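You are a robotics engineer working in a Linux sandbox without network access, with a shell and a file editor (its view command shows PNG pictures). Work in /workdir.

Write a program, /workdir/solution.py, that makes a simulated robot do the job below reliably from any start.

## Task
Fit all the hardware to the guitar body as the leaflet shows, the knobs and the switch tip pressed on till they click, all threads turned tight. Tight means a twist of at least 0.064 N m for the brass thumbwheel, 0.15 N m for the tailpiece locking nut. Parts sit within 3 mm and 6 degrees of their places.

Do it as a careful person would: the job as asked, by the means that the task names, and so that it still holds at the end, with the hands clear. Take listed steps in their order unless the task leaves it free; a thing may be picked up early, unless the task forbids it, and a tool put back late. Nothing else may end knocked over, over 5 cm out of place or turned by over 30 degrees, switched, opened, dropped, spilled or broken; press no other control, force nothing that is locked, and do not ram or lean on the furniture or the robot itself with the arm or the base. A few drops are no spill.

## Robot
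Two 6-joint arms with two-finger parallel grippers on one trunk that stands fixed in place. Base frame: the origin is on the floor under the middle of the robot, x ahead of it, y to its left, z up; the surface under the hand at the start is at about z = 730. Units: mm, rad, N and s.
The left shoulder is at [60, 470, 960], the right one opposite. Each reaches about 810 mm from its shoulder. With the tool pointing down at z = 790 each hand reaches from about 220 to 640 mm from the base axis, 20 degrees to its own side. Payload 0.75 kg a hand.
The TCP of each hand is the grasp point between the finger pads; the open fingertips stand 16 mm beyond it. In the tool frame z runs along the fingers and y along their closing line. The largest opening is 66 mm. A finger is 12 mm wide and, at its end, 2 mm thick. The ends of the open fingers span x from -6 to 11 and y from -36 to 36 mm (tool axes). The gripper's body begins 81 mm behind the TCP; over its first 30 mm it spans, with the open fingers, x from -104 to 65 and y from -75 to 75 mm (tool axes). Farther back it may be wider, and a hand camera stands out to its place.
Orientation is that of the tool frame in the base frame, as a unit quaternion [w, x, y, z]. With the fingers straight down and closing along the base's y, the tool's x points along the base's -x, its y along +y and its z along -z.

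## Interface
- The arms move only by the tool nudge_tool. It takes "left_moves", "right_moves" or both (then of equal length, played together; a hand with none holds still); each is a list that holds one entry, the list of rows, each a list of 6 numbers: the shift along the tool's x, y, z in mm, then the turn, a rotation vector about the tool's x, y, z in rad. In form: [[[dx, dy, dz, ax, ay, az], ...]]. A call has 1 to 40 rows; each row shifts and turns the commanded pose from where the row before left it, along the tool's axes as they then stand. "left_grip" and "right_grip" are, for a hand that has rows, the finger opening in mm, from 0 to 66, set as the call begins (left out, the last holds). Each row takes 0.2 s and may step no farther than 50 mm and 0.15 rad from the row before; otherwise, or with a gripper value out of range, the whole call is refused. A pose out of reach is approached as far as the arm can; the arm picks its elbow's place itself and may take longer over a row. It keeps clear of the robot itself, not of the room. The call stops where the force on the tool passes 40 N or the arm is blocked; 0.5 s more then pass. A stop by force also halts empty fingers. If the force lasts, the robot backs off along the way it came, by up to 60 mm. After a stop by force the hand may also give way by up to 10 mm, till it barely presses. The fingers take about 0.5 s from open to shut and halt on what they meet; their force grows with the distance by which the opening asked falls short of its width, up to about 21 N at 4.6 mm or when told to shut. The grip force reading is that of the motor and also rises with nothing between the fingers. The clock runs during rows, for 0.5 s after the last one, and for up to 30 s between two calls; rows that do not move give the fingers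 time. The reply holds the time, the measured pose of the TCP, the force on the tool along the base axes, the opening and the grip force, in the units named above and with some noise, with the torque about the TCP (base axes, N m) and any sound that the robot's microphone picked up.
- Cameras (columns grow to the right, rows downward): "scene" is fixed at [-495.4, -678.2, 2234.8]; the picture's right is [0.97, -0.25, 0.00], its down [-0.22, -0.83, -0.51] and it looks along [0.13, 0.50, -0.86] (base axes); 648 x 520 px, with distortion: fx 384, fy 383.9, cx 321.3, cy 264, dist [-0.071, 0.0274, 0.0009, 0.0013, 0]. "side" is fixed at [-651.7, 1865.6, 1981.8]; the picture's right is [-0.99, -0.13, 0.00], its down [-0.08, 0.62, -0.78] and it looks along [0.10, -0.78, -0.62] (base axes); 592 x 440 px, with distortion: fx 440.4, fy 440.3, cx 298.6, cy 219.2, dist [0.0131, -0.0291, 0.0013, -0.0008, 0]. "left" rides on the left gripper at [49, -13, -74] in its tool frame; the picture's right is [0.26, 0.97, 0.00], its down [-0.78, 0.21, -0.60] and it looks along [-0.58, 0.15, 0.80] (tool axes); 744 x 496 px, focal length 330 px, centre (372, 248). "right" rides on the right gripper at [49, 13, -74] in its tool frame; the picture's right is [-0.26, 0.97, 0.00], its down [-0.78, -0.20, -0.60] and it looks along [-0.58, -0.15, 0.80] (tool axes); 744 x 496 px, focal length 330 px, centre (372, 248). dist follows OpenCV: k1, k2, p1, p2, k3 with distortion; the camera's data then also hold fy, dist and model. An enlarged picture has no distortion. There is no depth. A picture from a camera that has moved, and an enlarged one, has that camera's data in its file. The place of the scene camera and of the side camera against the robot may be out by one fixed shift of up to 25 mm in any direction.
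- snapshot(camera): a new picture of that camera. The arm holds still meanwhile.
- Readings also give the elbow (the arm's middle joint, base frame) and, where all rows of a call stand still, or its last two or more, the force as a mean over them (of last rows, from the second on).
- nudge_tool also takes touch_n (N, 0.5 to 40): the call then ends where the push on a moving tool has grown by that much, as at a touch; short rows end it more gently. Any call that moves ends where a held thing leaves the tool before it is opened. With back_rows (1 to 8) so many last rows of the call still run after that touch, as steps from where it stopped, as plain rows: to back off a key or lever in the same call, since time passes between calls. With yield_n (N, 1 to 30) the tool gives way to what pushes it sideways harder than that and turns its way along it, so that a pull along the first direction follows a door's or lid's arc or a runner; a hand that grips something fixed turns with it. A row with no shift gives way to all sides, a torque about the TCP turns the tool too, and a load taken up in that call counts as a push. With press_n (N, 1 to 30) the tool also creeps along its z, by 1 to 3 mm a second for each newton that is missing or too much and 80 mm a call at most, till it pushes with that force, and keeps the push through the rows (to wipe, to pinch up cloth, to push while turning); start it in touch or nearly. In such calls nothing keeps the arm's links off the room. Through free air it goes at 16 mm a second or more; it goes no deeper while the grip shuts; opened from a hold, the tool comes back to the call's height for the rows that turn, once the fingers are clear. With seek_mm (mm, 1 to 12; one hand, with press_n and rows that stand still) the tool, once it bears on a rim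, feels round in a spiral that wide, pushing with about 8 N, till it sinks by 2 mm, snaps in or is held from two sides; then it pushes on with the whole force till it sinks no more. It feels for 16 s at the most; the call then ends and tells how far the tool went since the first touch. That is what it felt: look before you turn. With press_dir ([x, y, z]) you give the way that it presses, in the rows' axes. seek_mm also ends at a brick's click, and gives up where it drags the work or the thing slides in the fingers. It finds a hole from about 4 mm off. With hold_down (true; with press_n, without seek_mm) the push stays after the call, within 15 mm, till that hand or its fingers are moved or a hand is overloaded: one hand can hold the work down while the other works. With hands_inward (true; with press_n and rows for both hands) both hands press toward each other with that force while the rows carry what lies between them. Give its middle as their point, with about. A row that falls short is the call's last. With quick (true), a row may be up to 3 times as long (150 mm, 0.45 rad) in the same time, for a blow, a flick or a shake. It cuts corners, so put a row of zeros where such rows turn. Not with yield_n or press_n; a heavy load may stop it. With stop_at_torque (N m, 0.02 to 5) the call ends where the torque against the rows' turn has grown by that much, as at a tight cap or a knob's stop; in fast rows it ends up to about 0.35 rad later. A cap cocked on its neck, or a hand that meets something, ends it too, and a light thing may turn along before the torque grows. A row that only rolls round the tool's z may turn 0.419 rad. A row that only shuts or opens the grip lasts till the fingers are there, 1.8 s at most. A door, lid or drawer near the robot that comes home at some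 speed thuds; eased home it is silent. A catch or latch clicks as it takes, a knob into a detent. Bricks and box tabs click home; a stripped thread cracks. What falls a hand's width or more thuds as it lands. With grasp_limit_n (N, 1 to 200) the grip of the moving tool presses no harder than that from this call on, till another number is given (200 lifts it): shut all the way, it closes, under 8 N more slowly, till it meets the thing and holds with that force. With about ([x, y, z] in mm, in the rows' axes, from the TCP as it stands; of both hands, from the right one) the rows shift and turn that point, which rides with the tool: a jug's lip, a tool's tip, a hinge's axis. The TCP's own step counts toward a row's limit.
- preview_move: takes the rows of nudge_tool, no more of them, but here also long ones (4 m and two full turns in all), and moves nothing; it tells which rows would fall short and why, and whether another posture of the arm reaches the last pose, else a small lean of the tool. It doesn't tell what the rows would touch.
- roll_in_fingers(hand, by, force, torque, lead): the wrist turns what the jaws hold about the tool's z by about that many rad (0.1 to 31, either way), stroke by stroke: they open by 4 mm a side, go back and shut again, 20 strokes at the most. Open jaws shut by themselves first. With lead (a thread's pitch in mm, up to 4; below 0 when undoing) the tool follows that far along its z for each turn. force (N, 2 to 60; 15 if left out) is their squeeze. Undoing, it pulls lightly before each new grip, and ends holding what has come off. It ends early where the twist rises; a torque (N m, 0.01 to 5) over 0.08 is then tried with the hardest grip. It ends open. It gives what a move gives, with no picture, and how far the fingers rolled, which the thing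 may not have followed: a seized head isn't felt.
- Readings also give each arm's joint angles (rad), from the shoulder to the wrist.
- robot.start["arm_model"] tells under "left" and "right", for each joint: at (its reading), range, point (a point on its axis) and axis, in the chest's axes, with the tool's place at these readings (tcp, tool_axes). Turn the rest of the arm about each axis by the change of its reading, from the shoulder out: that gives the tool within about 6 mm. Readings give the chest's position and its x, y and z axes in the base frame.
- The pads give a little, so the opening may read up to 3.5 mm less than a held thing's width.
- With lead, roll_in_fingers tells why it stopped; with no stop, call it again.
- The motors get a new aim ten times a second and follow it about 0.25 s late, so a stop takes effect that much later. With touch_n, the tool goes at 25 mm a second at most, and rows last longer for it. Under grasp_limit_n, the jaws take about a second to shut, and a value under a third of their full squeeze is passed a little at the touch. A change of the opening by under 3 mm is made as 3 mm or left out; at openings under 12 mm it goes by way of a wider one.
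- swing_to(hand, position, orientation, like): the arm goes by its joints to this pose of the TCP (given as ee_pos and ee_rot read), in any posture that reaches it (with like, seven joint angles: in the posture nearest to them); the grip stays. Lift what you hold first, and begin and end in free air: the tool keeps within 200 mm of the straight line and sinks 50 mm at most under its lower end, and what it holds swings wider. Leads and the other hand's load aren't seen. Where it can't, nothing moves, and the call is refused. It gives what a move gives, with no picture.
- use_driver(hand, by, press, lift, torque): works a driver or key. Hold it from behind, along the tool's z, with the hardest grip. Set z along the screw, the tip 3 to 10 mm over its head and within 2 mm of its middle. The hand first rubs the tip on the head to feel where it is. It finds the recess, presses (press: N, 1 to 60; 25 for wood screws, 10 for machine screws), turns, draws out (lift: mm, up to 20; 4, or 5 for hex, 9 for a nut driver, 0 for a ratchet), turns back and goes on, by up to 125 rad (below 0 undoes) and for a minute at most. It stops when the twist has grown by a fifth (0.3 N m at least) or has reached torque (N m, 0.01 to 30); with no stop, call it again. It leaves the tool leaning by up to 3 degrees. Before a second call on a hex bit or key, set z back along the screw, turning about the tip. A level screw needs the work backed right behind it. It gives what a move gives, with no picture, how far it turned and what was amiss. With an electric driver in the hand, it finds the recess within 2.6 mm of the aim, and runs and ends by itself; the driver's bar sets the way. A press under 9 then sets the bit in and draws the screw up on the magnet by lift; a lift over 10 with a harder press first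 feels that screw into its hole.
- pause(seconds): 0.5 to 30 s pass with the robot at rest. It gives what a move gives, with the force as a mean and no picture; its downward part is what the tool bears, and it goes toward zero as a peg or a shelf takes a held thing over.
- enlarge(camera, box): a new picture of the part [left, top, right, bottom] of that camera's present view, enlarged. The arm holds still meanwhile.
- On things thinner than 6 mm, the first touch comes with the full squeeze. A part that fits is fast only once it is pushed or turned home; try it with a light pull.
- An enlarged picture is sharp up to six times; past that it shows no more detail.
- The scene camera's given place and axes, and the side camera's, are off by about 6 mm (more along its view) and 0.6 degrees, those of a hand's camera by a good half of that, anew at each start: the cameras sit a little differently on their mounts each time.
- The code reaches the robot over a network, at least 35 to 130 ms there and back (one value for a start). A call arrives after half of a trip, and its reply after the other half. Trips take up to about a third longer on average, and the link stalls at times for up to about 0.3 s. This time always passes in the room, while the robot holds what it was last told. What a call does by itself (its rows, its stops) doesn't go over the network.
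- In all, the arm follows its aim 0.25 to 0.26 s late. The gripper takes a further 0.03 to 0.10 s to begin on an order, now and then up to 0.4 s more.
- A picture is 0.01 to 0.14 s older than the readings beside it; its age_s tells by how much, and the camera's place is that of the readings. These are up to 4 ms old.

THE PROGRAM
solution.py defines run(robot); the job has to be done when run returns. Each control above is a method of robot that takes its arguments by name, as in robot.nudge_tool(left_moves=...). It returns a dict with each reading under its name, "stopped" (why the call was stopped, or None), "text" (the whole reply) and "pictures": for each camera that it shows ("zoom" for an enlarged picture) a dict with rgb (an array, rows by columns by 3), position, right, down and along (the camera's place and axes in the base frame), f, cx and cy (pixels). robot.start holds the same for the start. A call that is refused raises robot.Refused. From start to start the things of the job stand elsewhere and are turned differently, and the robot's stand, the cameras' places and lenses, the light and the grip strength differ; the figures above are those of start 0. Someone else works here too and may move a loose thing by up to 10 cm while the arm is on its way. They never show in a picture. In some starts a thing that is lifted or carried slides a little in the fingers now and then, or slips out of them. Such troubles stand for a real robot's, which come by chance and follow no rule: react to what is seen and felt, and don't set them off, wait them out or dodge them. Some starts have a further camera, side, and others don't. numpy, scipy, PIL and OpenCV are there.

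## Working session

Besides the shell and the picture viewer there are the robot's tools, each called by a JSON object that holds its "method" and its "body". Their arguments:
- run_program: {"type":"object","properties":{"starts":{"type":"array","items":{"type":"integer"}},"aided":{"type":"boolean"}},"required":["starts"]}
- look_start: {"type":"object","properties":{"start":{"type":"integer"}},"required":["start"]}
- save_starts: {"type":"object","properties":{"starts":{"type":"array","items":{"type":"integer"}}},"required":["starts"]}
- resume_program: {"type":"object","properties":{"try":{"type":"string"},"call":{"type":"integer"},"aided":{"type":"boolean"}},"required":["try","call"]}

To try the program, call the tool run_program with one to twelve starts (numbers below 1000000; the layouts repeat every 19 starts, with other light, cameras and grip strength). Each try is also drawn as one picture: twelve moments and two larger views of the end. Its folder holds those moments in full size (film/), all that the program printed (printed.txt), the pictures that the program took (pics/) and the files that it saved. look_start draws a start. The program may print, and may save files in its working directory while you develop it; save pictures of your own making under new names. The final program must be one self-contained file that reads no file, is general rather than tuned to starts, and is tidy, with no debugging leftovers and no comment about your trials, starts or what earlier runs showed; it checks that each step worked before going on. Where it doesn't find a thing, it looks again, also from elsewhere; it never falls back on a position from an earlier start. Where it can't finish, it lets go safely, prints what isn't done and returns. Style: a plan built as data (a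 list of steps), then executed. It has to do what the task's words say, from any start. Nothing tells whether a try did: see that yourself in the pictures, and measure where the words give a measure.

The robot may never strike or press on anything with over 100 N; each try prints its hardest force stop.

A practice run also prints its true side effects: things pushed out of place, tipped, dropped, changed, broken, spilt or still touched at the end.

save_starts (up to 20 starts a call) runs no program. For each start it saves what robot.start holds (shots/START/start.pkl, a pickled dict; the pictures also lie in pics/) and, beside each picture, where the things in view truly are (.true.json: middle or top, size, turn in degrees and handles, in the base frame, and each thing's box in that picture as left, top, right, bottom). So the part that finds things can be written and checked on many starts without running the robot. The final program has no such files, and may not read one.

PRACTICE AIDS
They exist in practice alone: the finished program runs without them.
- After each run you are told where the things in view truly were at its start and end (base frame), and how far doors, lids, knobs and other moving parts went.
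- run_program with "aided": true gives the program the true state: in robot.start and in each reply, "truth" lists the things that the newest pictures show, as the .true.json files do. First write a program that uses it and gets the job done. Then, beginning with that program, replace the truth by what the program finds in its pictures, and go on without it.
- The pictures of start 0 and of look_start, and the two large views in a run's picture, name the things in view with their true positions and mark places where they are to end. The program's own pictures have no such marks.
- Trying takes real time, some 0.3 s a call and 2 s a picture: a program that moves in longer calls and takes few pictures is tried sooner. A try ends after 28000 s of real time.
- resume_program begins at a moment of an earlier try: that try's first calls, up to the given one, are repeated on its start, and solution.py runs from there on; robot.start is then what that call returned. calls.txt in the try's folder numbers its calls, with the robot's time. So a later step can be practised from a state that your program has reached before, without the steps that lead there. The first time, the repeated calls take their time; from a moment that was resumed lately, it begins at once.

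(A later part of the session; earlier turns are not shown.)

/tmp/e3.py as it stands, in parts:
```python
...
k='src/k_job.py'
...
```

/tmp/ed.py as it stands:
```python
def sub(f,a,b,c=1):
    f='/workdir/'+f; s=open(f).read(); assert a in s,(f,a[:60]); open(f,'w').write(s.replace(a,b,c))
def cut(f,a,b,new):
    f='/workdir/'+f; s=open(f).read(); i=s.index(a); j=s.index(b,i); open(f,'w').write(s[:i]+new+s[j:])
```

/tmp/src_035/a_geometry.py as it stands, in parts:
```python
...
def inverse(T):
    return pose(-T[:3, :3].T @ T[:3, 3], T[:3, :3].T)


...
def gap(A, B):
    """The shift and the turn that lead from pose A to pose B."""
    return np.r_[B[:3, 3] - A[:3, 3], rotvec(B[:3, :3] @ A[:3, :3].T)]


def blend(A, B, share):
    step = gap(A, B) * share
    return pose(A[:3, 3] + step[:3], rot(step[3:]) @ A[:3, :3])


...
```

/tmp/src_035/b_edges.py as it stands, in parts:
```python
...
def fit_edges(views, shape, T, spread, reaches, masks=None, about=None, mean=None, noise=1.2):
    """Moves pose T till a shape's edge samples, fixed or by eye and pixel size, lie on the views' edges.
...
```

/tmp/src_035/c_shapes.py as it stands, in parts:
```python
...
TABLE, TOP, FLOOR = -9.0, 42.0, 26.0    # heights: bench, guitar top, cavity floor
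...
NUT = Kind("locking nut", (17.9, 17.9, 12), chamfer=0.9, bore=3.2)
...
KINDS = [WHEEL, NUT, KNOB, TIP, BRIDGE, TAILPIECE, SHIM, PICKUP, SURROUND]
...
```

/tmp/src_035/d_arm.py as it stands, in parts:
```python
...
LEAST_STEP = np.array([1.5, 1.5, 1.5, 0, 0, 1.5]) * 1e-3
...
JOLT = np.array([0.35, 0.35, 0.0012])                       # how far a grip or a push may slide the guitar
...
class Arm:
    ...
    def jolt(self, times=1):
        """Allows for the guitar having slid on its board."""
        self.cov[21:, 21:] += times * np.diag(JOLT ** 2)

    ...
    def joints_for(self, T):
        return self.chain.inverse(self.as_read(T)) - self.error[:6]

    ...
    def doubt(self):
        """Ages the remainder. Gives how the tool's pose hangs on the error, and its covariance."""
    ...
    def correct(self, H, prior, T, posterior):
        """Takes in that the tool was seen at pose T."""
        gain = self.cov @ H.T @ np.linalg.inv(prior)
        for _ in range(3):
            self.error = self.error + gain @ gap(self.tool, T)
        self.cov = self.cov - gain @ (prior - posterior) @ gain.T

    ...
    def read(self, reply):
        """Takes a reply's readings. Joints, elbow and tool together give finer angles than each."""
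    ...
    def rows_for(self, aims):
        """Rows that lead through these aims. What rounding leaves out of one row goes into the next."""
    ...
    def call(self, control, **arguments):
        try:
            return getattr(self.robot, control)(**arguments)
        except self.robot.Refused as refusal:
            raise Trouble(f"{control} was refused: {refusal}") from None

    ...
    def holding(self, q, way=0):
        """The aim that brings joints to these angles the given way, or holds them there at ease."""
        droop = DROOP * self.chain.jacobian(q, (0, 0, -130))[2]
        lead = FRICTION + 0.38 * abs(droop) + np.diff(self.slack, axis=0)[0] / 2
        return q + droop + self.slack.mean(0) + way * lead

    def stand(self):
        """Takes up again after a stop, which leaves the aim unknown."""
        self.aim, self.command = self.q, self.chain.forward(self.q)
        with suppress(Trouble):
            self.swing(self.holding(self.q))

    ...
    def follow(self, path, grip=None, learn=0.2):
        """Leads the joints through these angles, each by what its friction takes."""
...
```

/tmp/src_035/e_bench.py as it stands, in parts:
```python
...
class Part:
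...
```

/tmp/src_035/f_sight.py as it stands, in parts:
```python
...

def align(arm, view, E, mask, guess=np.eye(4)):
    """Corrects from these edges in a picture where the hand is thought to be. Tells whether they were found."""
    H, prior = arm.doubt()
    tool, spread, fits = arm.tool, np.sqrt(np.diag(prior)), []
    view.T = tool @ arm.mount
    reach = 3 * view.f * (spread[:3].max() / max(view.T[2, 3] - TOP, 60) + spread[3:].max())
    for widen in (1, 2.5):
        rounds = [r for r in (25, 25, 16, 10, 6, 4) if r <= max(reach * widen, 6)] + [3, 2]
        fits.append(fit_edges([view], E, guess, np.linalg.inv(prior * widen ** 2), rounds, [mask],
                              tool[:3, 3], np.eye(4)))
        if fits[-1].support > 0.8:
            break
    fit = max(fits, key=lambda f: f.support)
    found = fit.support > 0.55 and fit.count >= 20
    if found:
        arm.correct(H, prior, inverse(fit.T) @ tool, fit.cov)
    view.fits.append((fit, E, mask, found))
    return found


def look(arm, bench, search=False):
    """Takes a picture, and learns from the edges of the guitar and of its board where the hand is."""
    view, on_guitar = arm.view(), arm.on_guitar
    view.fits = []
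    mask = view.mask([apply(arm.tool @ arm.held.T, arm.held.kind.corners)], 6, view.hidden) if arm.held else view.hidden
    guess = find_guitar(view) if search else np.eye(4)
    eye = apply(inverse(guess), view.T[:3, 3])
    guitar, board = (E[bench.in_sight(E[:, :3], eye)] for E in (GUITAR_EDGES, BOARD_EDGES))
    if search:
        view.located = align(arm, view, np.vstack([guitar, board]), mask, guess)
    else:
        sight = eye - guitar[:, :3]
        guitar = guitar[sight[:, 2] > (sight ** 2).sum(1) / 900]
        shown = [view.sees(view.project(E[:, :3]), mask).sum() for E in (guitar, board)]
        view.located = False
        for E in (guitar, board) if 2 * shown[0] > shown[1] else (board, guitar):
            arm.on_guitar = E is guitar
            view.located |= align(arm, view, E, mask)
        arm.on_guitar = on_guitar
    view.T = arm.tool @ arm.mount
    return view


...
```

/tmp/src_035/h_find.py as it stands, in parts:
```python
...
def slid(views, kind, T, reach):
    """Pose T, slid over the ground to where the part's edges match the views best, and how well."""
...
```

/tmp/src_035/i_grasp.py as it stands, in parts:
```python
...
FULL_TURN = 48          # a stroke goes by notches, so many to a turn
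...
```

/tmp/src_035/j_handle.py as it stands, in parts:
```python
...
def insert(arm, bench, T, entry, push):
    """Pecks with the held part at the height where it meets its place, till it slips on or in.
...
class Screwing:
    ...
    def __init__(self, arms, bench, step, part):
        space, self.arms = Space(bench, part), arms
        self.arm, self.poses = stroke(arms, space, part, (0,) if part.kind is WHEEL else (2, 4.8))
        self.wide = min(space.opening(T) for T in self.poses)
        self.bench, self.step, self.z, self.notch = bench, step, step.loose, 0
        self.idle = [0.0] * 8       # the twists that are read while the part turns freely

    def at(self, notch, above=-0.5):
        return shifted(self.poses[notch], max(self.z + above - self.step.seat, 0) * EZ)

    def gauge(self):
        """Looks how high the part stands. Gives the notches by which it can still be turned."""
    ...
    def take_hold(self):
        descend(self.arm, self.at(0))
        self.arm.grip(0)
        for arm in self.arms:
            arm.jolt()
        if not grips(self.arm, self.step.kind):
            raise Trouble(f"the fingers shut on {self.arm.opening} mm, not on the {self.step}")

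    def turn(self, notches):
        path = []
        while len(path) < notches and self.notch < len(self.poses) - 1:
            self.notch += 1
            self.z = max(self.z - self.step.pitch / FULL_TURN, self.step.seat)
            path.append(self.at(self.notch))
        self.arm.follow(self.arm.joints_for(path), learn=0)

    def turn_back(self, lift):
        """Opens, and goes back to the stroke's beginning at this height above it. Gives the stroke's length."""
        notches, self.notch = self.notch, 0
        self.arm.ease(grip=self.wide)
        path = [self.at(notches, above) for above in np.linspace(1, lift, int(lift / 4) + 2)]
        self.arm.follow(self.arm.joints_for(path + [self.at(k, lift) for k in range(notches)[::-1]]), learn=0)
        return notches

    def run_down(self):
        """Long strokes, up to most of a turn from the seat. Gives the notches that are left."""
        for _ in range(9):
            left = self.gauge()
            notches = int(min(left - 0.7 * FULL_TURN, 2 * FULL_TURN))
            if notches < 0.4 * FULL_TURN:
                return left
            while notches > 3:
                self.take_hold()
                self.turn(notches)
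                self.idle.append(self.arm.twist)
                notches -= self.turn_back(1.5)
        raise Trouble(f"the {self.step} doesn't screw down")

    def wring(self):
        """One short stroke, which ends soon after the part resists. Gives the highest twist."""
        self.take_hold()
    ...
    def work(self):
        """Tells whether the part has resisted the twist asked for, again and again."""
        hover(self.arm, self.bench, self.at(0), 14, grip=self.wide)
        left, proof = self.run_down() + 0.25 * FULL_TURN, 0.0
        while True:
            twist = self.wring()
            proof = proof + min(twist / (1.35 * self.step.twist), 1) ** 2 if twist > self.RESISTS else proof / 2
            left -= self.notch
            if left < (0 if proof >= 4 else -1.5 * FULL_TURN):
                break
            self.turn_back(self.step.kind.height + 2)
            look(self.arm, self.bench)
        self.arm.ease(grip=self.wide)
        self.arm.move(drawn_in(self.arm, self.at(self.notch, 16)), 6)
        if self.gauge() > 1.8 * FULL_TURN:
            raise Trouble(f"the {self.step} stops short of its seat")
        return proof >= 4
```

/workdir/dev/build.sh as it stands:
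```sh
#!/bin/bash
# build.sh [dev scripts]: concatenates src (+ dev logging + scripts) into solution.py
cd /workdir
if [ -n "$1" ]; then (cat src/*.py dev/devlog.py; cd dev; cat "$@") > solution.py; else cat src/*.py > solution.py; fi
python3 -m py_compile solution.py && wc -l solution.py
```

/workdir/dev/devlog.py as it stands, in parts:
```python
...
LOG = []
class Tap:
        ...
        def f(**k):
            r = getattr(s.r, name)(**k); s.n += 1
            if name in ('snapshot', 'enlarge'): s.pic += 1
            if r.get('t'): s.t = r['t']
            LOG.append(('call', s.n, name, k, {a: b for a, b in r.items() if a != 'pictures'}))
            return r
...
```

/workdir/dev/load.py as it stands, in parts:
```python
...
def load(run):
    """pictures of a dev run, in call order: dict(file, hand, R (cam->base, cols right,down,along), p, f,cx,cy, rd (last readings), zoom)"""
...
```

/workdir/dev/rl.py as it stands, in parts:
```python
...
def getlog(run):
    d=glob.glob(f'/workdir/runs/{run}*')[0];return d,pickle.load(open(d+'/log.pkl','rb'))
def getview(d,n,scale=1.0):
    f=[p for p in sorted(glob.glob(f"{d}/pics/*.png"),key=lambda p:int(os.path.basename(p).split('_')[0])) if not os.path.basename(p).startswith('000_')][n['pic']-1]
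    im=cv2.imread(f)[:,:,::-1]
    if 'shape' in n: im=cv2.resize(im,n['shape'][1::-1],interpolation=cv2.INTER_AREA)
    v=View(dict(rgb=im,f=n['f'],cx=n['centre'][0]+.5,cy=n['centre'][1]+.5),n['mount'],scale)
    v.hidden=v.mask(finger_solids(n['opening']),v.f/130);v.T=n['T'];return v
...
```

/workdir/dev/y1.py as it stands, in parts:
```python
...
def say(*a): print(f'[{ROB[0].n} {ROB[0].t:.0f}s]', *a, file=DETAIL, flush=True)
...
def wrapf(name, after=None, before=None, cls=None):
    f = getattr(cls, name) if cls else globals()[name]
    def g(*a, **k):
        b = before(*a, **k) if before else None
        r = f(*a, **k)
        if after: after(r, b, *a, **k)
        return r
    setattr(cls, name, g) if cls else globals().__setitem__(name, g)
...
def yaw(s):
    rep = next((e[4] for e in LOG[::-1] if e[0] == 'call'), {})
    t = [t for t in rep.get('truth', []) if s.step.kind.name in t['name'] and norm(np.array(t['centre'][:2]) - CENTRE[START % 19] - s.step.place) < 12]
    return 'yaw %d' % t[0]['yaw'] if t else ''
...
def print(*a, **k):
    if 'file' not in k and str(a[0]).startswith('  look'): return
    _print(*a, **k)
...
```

```bash
cd /workdir; cat dev/t4.py dev/rl.py dev/lib.py; sed -n '/^def fit_edges/,$p' src/b_edges.py
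```

```text
from rl import *
import sys
np.set_printoptions(precision=1,suppress=True,linewidth=200)
d,L=getlog(sys.argv[1])
class R: start=dict(S0)
R.start['pictures']={'left':dict(position=[0,0,0],right=[1,0,0],down=[0,1,0],along=[0,0,1])}
arm=Arm(R,'left'); bench=Bench(); first=True; rows=[]
for i,e in enumerate(L):
    if e[0]=='view': vn=e[1]
    if e[0]=='look' and e[1]['side']=='left':
        arm.q,arm.mount,arm.opening=vn['q'],vn['mount'],vn['opening']
        v=getview(d,vn)
        def view(): v.T=arm.tool@arm.mount; return v
        arm.view=view; arm.held=Part([k for k in KINDS if k.name==vn['held'][0]][0],vn['held'][1]) if vn['held'] else None
        arm.on_guitar=abs(e[1]['tool'][1,3])<190
        c=vn['call']
        if 130<c<420 or 850<c<1200: arm.jolt(3)
        T=arm.tool; look(arm,bench,first); first=False
        rows.append((c,arm.on_guitar,[('%.2f'%f.support,f.count) for f,*_ in v.fits],gap(T,arm.tool)[:3],e[1]['step'][:3],gap(e[1]['tool'],arm.tool)[:3],arm.error[21:]*(1,1,57.3),v.located,e[1]['located']))
for r in rows[:6]+rows[20:-30:12]+rows[-30::2]: print(*r[:4],'old step',r[4],'new-old',r[5],'slide',r[6],'' if r[7] else 'NOT')
print('rms step new',np.sqrt(np.mean([r[3]**2 for r in rows[8:]],0)),'old',np.sqrt(np.mean([r[4]**2 for r in rows[8:]],0)),'not located',sum(not r[7] for r in rows),sum(not r[8] for r in rows))
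from lib import *
def getlog(run):
    d=glob.glob(f'/workdir/runs/{run}*')[0];return d,pickle.load(open(d+'/log.pkl','rb'))
def getview(d,n,scale=1.0):
    f=[p for p in sorted(glob.glob(f"{d}/pics/*.png"),key=lambda p:int(os.path.basename(p).split('_')[0])) if not os.path.basename(p).startswith('000_')][n['pic']-1]
    im=cv2.imread(f)[:,:,::-1]
    if 'shape' in n: im=cv2.resize(im,n['shape'][1::-1],interpolation=cv2.INTER_AREA)
    v=View(dict(rgb=im,f=n['f'],cx=n['centre'][0]+.5,cy=n['centre'][1]+.5),n['mount'],scale)
    v.hidden=v.mask(finger_solids(n['opening']),v.f/130);v.T=n['T'];return v
S0=pickle.load(open('/workdir/runs/008_start11/log.pkl','rb'))[0][2]
CH={h:Chain(S0['arm_model'][h],np.array([0,0,960.])) for h in('left','right')}
import sys,glob,os
sys.path.insert(0,'/workdir/dev')
from load import *
for f in sorted(glob.glob('/workdir/src/*.py')): exec(compile(open(f).read(),f,'exec'))
np.set_printoptions(precision=2,suppress=True,linewidth=200)
def mkview(v,T=None):
    return View(dict(rgb=img(v),f=v['f'],cx=v['cx'],cy=v['cy']),pose(v['p'],Rotation.from_matrix(v['R']).as_matrix()) if T is None else T)
def draw(view,E,im=None,col=(0,255,0),sc=1,mask=None):
    if im is None:
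        im=view.rgb[:,:,::-1].copy()
        if sc!=1: im=cv2.resize(im,None,fx=sc,fy=sc,interpolation=cv2.INTER_CUBIC)
    uv=view.project(E[:,:3]);ok=view.sees(uv,mask)&(view.depth(E[:,:3])>20)
    for p in uv[ok]: cv2.circle(im,tuple(int(x) for x in ((p+0.5)*sc-0.5)*16),16,col,-1,cv2.LINE_AA,4)
    return im
def tile(ims,cols,out='/workdir/pics/m.png',w=None):
    if w: ims=[cv2.resize(i,(w,int(w*i.shape[0]/i.shape[1])),interpolation=cv2.INTER_AREA) for i in ims]
    H=max(i.shape[0] for i in ims);W=max(i.shape[1] for i in ims)
    ims=[cv2.copyMakeBorder(i,0,H-i.shape[0],0,W-i.shape[1],cv2.BORDER_CONSTANT) for i in ims]
    while len(ims)%cols: ims.append(ims[0]*0)
    cv2.imwrite(out,np.vstack([np.hstack(ims[i:i+cols]) for i in range(0,len(ims),cols)]))
def fit_edges(views, shape, T, spread, reaches, masks=None, about=None, mean=None, noise=1.2):
    """Moves pose T till a shape's edge samples, fixed or by eye and pixel size, lie on the views' edges.

    `spread` is the prior about pose `mean`: six deviations, or an information matrix.
    `reaches` are the search distances in pixels of the rounds, coarse to fine."""
    masks = masks or [None] * len(views)
    mean = T if mean is None else mean
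    local = np.zeros(3) if about is None else apply(inverse(T), about)
    prior = np.diag(np.array(spread, float) ** -2) if np.ndim(spread) == 1 else spread
    for reach in reaches:
        found, full = [], 1
        for view, mask in zip(views, masks):
            eye = apply(inverse(T), view.T[:3, 3])
            E = shape(eye, norm(eye) / view.f) if callable(shape) else shape
            index, target, normal, contrast, aligned = find_edges(view, moved(E, T), reach, mask)
            trust = E[index, 12] * np.clip((contrast - 3) / 12, 0, 1)
            found.append((view, E[index, :3], target, normal, trust, aligned))
            full += len(E)
        for cutoff in (1.6 * reach, reach, max(0.7 * reach, 1.5)):
            centre = apply(T, local)
            information, hits = prior.copy(), []
            pull = prior @ np.r_[apply(mean, local) - centre, rotvec(mean[:3, :3] @ T[:3, :3].T)]
            for view, points, target, normal, trust, aligned in found:
                P = apply(T, points)
                uv = view.project(P)
                error = ((target - uv) * normal).sum(1)
                in_camera = np.c_[normal * view.f, -((uv - view.centre) * normal).sum(1)]
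                push = in_camera @ view.T[:3, :3].T / np.maximum(view.depth(P), 1)[:, None]
                J = np.c_[push, cross(P - centre, push)]
                w = trust * np.clip(1 - (error / cutoff) ** 2, 0, 1) ** 2 / max(noise, 0.6 * reach) ** 2
                information += J.T @ (J * w[:, None])
                pull += J.T @ (w * error)
                hits.append(np.c_[unit(push[:, :2]), np.clip(2 - abs(error) / 0.9, 0, 1) * (trust > 0.2) * aligned])
            step = np.linalg.solve(information, pull)
            T = shifted(turned(T, step[3:], centre), step[:3])
    hits = np.vstack(hits)
    facing = (hits[:, :2] @ heading(np.arange(12) * np.pi / 12)[:, :2].T) ** 4
    return Fit(T, hits[:, 2].sum() / max(len(hits), 1), (hits[:, 2] @ facing / (facing.sum(0) + 0.1)).min(),
               int(hits[:, 2].sum()), len(hits) / full, np.linalg.inv(information))


def best_shift(view, E, reach, mask=None):
    """The shift in pixels that lays the samples best on edges, and how well they lie then."""
    uv, normal = in_picture(view, E)
    keep = view.sees(uv, mask)
    if keep.sum() < 6:
        return np.zeros(2), 0.0
    thin = max(1, int(keep.sum()) // 120)
    uv, normal, E = uv[keep][::thin], normal[keep][::thin], E[keep][::thin]
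    stride = max(1.0, reach / 12)
    ticks = np.arange(-reach, reach + 0.1, stride)
    shifts = np.array(list(product(ticks, ticks)))
    at = uv[None] + shifts[:, None]
    slope = view.sample(at + stride * normal) - view.sample(at - stride * normal)
    score = np.minimum(strength(slope, E[None, :, 9:12]), 30) @ E[:, 12] / (30 * E[:, 12].sum())
    best = int((score * (1 - 0.15 * (shifts ** 2).sum(1) / reach ** 2)).argmax())
    return shifts[best], float(score[best])
```

```bash
cd /workdir; cat /tmp/ed.py; cat > /tmp/e1.py <<'EOF'
import sys; sys.path.insert(0,'/tmp')
from ed import *
cut('src/f_sight.py','def align(','def look(','''def align(arm, view, E, mask, guess=np.eye(4)):
    """Corrects from these edges in a picture where the hand is thought to be. Tells whether they were found.

    Where they aren't as expected, the hand may be farther off, or the guitar may have slid."""
    H, usual = arm.doubt()
    tool, tries = arm.tool, []
    view.T = tool @ arm.mount
    for widen, jolts in [(1, 0), (2.5, 0)] + [(1, 200)] * bool(arm.on_guitar):
        prior = usual + jolts * (H[:, 21:] * JOLT ** 2) @ H[:, 21:].T
        spread = widen * np.sqrt(np.diag(prior))
        reach = 3 * view.f * (spread[:3].max() / max(view.T[2, 3] - TOP, 60) + spread[3:].max())
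        rounds = [r for r in (25, 25, 16, 10, 6, 4) if r <= max(reach, 6)] + [3, 2]
        fit = fit_edges([view], E, guess, np.linalg.inv(prior * widen ** 2), rounds, [mask], tool[:3, 3], np.eye(4))
        tries.append((fit, prior, jolts))
        if fit.support > 0.8:
            break
    fit, prior, jolts = max(tries, key=lambda t: t[0].support - 0.15 * (t[2] > 0))
    found = fit.support > 0.55 and fit.count >= 20
    if found:
        arm.jolt(jolts)
        arm.correct(H, prior, inverse(fit.T) @ tool, fit.cov)
    view.fits.append((fit, E, mask, found))
    return found


''')
EOF
python3 /tmp/e1.py; grep -n "def look" -A3 src/f_sight.py | head; cat > dev/t6.py <<'EOF'
from rl import *
import sys
np.set_printoptions(precision=1,suppress=True,linewidth=200)
d,L=getlog(sys.argv[1]); a,b=int(sys.argv[2]),int(sys.argv[3])
class U(pickle.Unpickler):
    def persistent_load(s,i): return None if i[0]=='robot' else globals()[i[1]]
job=U(open(f'{d}/state{a}.pkl','rb')).load(); bench=job.bench
for i,e in enumerate(L):
    if e[0]=='view': vn=e[1]
    if e[0]=='call' and a<e[1]<b and e[3].get('left_grip')==0: [x.jolt() for x in job.arms]
    if e[0]=='look' and a<vn['call']<b:
        arm=job.arms[e[1]['side']=='right']
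        arm.q,arm.mount,arm.opening=vn['q'],vn['mount'],vn['opening']
        v=getview(d,vn)
        def view(): v.T=arm.tool@arm.mount; return v
        arm.view=view; arm.held=Part([k for k in KINDS if k.name==vn['held'][0]][0],vn['held'][1]) if vn['held'] else None
        arm.on_guitar=e[1]['on_guitar']
        T=arm.tool; look(arm,bench)
        print(vn['call'],arm.on_guitar,[('%.2f'%f.support,f.count) for f,*_ in v.fits],gap(T,arm.tool)[:3],'new-old',gap(e[1]['tool'],arm.tool)[:3],'slide',arm.error[21:]*(1,1,57.3),v.located)
EOF
cd dev; ls ../runs/035_start1037/state*; python3 t6.py 035_start1037 $(ls ../runs/035_start1037/state* | sed 's/.*state//;s/.pkl//' | sort -n | awk '$1<1100' | tail -1) 1160
```

```text
def sub(f,a,b,c=1):
    f='/workdir/'+f; s=open(f).read(); assert a in s,(f,a[:60]); open(f,'w').write(s.replace(a,b,c))
def cut(f,a,b,new):
    f='/workdir/'+f; s=open(f).read(); i=s.index(a); j=s.index(b,i); open(f,'w').write(s[:i]+new+s[j:])
64:def look(arm, bench, search=False):
65-    """Takes a picture, and learns from the edges of the guitar and of its board where the hand is."""
66-    view, on_guitar = arm.view(), arm.on_guitar
67-    view.fits = []
../runs/035_start1037/state1135.pkl
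../runs/035_start1037/state1141.pkl
../runs/035_start1037/state1713.pkl
../runs/035_start1037/state1851.pkl
../runs/035_start1037/state1888.pkl
../runs/035_start1037/state1931.pkl
../runs/035_start1037/state1970.pkl
../runs/035_start1037/state2.pkl
../runs/035_start1037/state265.pkl
../runs/035_start1037/state475.pkl
../runs/035_start1037/state512.pkl
../runs/035_start1037/state531.pkl
../runs/035_start1037/state603.pkl
../runs/035_start1037/state644.pkl
../runs/035_start1037/state681.pkl
../runs/035_start1037/state716.pkl
../runs/035_start1037/state750.pkl
../runs/035_start1037/state783.pkl
../runs/035_start1037/state823.pkl
../runs/035_start1037/state989.pkl
993 False [('1.00', 72), ('0.00', 0)] [-0.3 -0.1 -1.2] new-old [0. 0. 0.] slide [ 0.5 -0.9 -0.2] True
995 False [('1.00', 41), ('0.00', 0)] [-0.  -0.2  0.2] new-old [0. 0. 0.] slide [ 0.5 -0.9 -0.2] True
1008 True [('0.99', 108), ('0.80', 16)] [-0.2  0.4  0.4] new-old [-0.  0. -0.] slide [ 0.5 -0.8 -0.1] True
1022 True [('0.98', 110), ('1.00', 11)] [-0.  -0.1 -0.1] new-old [-0.  0.  0.] slide [ 0.5 -0.8 -0.1] True
1050 True [('0.92', 87), ('1.00', 7)] [-0.3  0.1  0. ] new-old [ 0. -0.  0.] slide [ 0.3 -0.8 -0.1] True
1074 True [('0.96', 89), ('1.00', 6)] [ 0.1  0.2 -0. ] new-old [-0. -0.  0.] slide [ 0.3 -0.6 -0.1] True
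1095 True [('0.97', 89), ('1.00', 6)] [-0.2 -0.2 -0.1] new-old [-0. -0.  0.] slide [ 0.1 -0.8 -0.1] True
1105 True [('0.98', 101), ('1.00', 8)] [0.5 0.1 0.1] new-old [-0. -0.  0.] slide [ 0.4 -0.8 -0.1] True
1117 True [('0.96', 102), ('1.00', 9)] [ 1.2 -1.5  0. ] new-old [ 0. -0.  0.] slide [ 1.  -1.7 -0.3] True
1128 True [('1.00', 105), ('1.00', 8)] [ 8.7 -4.8  0. ] new-old [ 7.2 -3.8  1. ] slide [ 5.9 -4.8 -2.5] True
1139 True [('0.99', 111), ('1.00', 11)] [ 0.3 -0.3  0. ] new-old [ 3.5 -4.4  3.1] slide [ 6.1 -5.1 -2.5] True
1144 True [('1.00', 317), ('0.88', 71)] [ 0.7  0.3 -0.2] new-old [-0.9 -1.8  1. ] slide [ 6.7 -5.  -2.6] True
1148 True [('0.97', 386), ('0.88', 78)] [ 0.1 -0.4  0.3] new-old [ 0.7 -0.1 -0.2] slide [ 6.8 -5.3 -2.6] True
1151 True [('1.00', 194), ('1.00', 106)] [-0.5  0.1 -0.3] new-old [ 0.2 -0.3 -0.3] slide [ 6.8 -5.3 -2.6] True
1154 True [('0.96', 309), ('0.96', 132)] [ 0.3 -0.6  1. ] new-old [0.2 0.  0. ] slide [ 6.8 -5.4 -2.6] True
1158 False [('0.99', 109), ('0.96', 70)] [ 0.1  0.5 -0.8] new-old [ 0.2  0.4 -0.1] slide [ 6.8 -5.4 -2.6] True
```

```bash
cd /workdir/runs/035_start1037; ls | grep -v "jpg\|pkl" ; ls film | tail -4; python3 -c "
from PIL import Image; import glob
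for f in glob.glob('*.png')+sorted(glob.glob('film/*'))[-3:]: print(f, Image.open(f).size if f.endswith(('png','jpg')) else '')"
```

```text
calls.txt
detail.txt
film
film.png
pics
printed.txt
solution.py
08_2251s.png
09_3087s.png
10_3423s.png
11_3888s.png
film.png (1280, 1000)
film/09_3087s.png (640, 400)
film/10_3423s.png (640, 400)
film/11_3888s.png (640, 400)
```

View /workdir/runs/035_start1037/film.png

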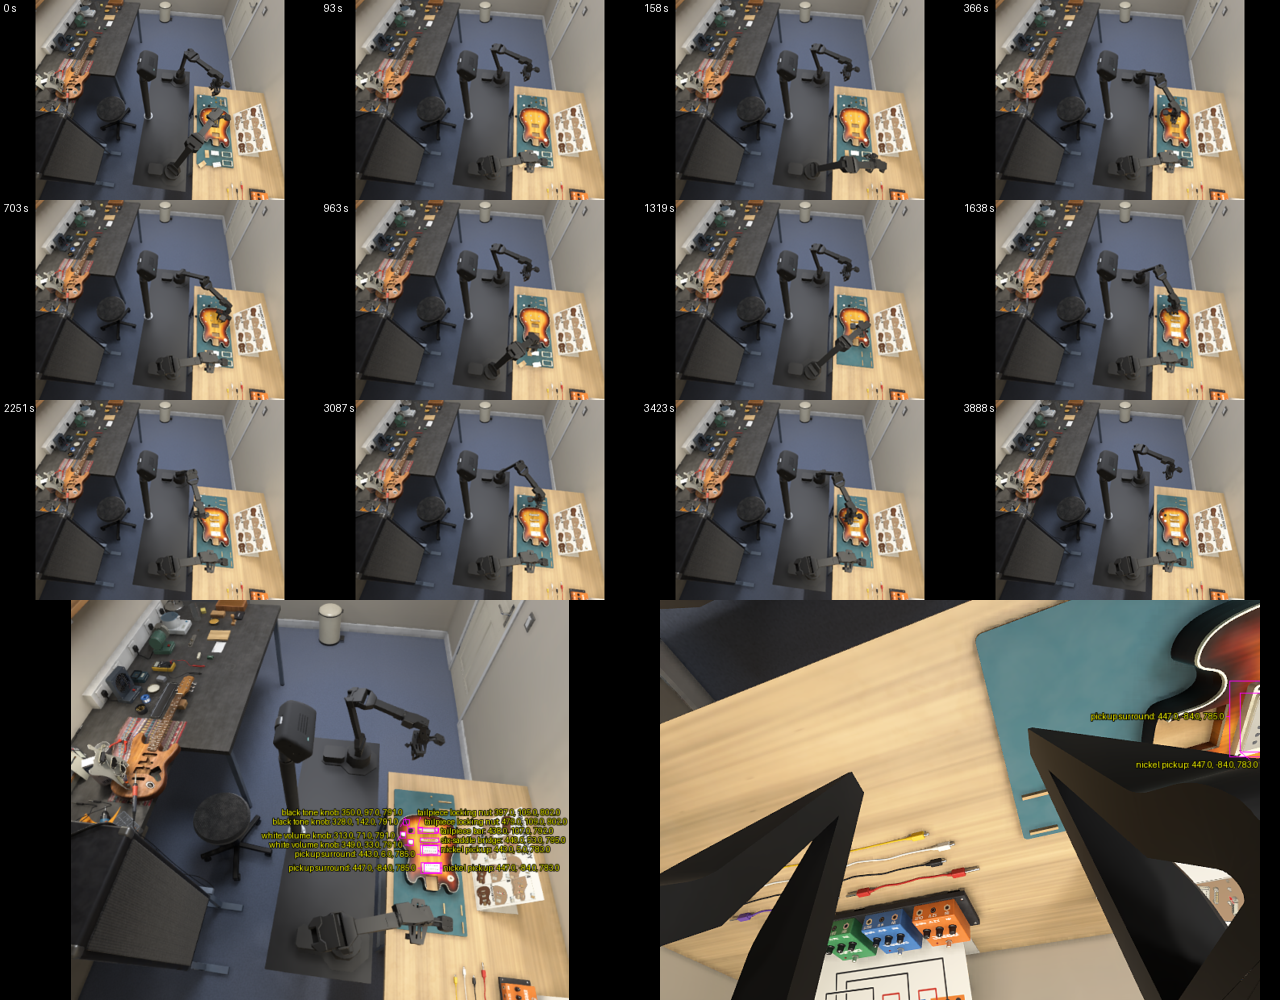

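```bash
cd /workdir/runs; for d in 035_*; do awk '/STEP locking/{p=1; printf "\n%s: ", FILENAME} /STEP white/{p=0} p&&/STROKE/{printf "%s t%s %s| ", $4,$6,$8} p&&/wring/{s=$0; sub(/.*wring /,"",s); sub(/ pad.*yaw/," y",s); gsub(/, /,",",s); printf "%s ", s} p&&/screwed/{printf "%s", $4}' $d/detail.txt | sed 's/035_start//;s/.detail.txt//'; done | cut -c1-330
```

```text
1026: left t-5 315.0| [-2,-1,0,-2,8,4] y 178 [-5,11,1] y 135 [1,4,1,3,1,2] y 46 [12,6] y 18 [9,16,17] y -10 [20,17] y -14 [15,16] y -20 [2,22,10] y -24 [5,24,13] y -24 True
1026: left t15 142.5| [-3,1,0,-3,-6,-4] y -11 [0,-2,3,-3,0,16] y -100 [20,7] y -107 [20,6] y -108 [12,4] y -108 [16,8] y -108 [18,5] y -109 [25,5] y -109 [23,2] y -109 True
1027: left t0 307.5| [0,2,9,6,7,0] y 126 [-3,4,1,3,9,19] y 40 [17,13] y 35 [27,6] y 34 [26,9] y 34 [31,16] y 30 True
1027: left t-5 315.0| [2,2,-2,6,9,3] y -131 [1,13,27] y -174 [20,26] y 172 [15,24] y 170 [11,16] y 166 [18,15] y 166 True
1029: left t5 187.5| [2,0,0,0,1,0] y 170 [3,6,2,12,19] y 121 [24,3] y 120 [21,1] y 120 [23,2] y 119 [21,9] y 119 True
1029: left t30 97.5| [-5,-6,-5,0,4,7] y -150 [22,15] y -165 [14,12] y -166 [12,13] y -166 [9,18,8] y -166 [1,11,4] y -167 [11,15] y -167 [6,16,6] y -167 True
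1030: left t-5 315.0| [2,2,1,9,5] y -150 [-4,-1,1,0,6,10] y 124 [-1,7,7,16,25] y 57 [24,16] y 56 [21,13] y 56 [19,11] y 56 True
1030: left t-5 315.0| [2,3,0,0,8,6] y 150 [-2,4,5,13,12] y 90 [19,21] y 81 [19,3] y 69 [20,12] y 64 [16,10] y 62 [18,16] y 61 True
1031: 
1031: left t5 240.0| [2,0,0,6,15,5] y 46 [15,20] y 42 [6,18,5] y 42 [8,22,7] y 42 [7,15,2] y 41 [8,20,7] y 41 True
1031: left t30 112.5| [-2,2,14,6] y -136 [10,13] y -138 [9,16] y -138 [8,15,4] y -139 [8,18,4] y -139 [1,17,0] y -139 [5,8,0,14,-2] y -140 True
1034: left t0 330.0| [-1,3,0,3,5,1] y -80 [1,0,1,0,1,4] y -168 [4,3,0,0,3,7] y 110 [18,23] y 91 [9,23,3] y 90 [8,23,3] y 90 [13,16] y 84 [14,9] y 81 True
1034: left t30 97.5| [-6,-5,-6,-4,1,16] y 32 [19,4] y 25 [19,7] y 24 [21,3] y 24 [14,6] y 24 [31,0] y 24 [25,3] y 23 [22,5] y 23 True
1037: left t-5 315.0| [-6,0,4,1,1,6] y 68 [-1,-3,20,4] y 9 [1,0,10,1] y -51 [-5,2,18,6] y -110 [18,3] y -124 [17,12] y -125 [12,9] y -125 True
1037: left t5 202.5| [1,-1,3,13,4] y 33 [-1,-3,10,4] y -16 [-2,2,6,13,22] y -82 
1037: left t5 202.5| 
1037: 
1040: left t-5 315.0| [0,-3,0,1,10,2] y 71 [0,2,0,-1,5,7] y -20 [-1,-4,4,7,24,17] y -100 [9,18,3] y -100 [2,14,4] y -101 [3,17,1] y -101 [0,14,3] y -102 [-1,16,0] y -103 True
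1040: left t-5 315.0| [1,0,0,0,2,4] y -171 [0,0,2,2,12,19] y 109 [17,4] y 96 [20,8] y 96 [20,3] y 95 [18,6] y 95 True
1043: left t-10 315.0| [-4,-2,4,7,9,3] y 145 [-1,-5,0,6,5,6] y 55 [1,-1,3,16,3] y -20 [-3,2,8,11,24] y -78 [16,12] y -79 [11,14] y -79 [9,10] y -79 [14,8] y -80 [16,12] y -80 True
1043: left t10 180.0| [-1,-3,-4,-2,1,8] y 107 [14,15] y 90 [9,14] y 89 [12,18] y 89 [8,17,7] y 87 [6,18,6] y 87 [4,19,1] y 86 True
1044: left t-10 322.5| [-2,2,10,17] y -101 [10,14] y -105 [17,13] y -106 [16,11] y -106 [13,8] y -107 [13,7] y -107 [19,8] y -107 True
1044: left t0 307.5| [0,0,4,-1,0,2] y 19 [0,3,2,0,3,8] y -71 [8,25,17] y -107 [23,5] y -109 [17,4] y -109 [20,3] y -109 [22,1] y -110 [22,1] y -110 [21,17] y -120 [13,16] y -120 True
```

```bash
cd /workdir; cat > /tmp/e2.py <<'EOF'
import sys; sys.path.insert(0,'/tmp')
from ed import *
sub('src/j_handle.py','else (2, 4.8))','else (2, 6))')
sub('src/j_handle.py','''                self.turn(notches)
                self.idle.append(self.arm.twist)
                notches -= self.turn_back(1.5)
''','''                self.turn(notches)
                twist = self.arm.twist
                notches -= self.turn_back(1.5)
                if twist > 2.2 * self.RESISTS:
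                    return 0
                self.idle.append(twist)
''')
sub('src/j_handle.py','''        if self.gauge() > 1.8 * FULL_TURN:
''','''        if self.gauge() * self.step.pitch > 2.6 * FULL_TURN:
''')
EOF
python3 /tmp/e2.py
cat > dev/x20.py <<'EOF'
def _exp(r, b, s):
    if s.step.kind is not NUT: return
    arm = s.arm
    def q5(): return 1000 * (arm.aim[5] - arm.q[5])
    s.notch = 0; s.z = s.step.seat
    arm.follow(arm.joints_for([s.at(k, 16) for k in range(12)[::-1]]), learn=0)
    for thr in (0.12, 0.15, 0.19, 0.24, 0.3, 0):
        look(arm, s.bench); s.notch = 0
        try: s.take_hold()
        except Trouble as e: say('XP', e); return
        gf = LOG[-1][4].get(arm.side + '_gripper_force') if LOG[-1][0] == 'call' else None
        n = min(8, len(s.poses) - 1)
        if thr:
            path = arm.joints_for([s.at(k) for k in range(1, n + 1)]); aims, last, way = [], arm.q, np.zeros(6)
            for q in path:
                moves = abs(q - last) > np.where(np.sign(q - last) == way, 0, LEAST_STEP)
                way, last = np.where(moves, np.sign(q - last), way), np.where(moves, q, last)
                aims.append(arm.holding(last, way))
            q0 = arm.q[5]
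            rep = arm.read(arm.call('nudge_tool', **{arm.side + '_moves': [arm.rows_for(aims + aims[-1:])]}, stop_at_torque=thr)); arm.aim = aims[-1]
            say('XP thr', thr, 'gf', gf, 'turned %.0f' % np.degrees(arm.q[5] - q0), 'tw %.2f' % arm.twist, 'lag %.0f' % q5(), yaw(s), rep['stopped'])
            if rep['stopped']: arm.stand()
            s.notch = int(np.clip(round(abs(np.degrees(arm.q[5] - q0)) / 7.5), 0, n))
        else:
            o = []
            for k in range(1, 2 * n + 1):
                T = blend(s.at((k - 1) // 2), s.at((k + 1) // 2), 0.5 if k % 2 else 1.0)
                arm.follow(arm.joints_for([T]), learn=0); o.append('%d/%d' % (100 * arm.twist, q5()))
            s.notch = n; say('XP fine', ' '.join(o), yaw(s))
        s.turn_back(14)
    o = []
    for k in range(1, 9):
        arm.follow(arm.joints_for([s.at(k, 14)]), learn=0); o.append('%d/%d' % (100 * arm.twist, q5()))
    say('XP air', ' '.join(o))
wrapf('work', _exp, cls=Screwing)
CAP = 2400
EOF
dev/build.sh y1.py x20.py; python3 -c "
print([(s,s%19) for s in range(38+95*4,57+95*4)])"
```

```text
2435 solution.py
[(418, 0), (419, 1), (420, 2), (421, 3), (422, 4), (423, 5), (424, 6), (425, 7), (426, 8), (427, 9), (428, 10), (429, 11), (430, 12), (431, 13), (432, 14), (433, 15), (434, 16), (435, 17), (436, 18)]
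```

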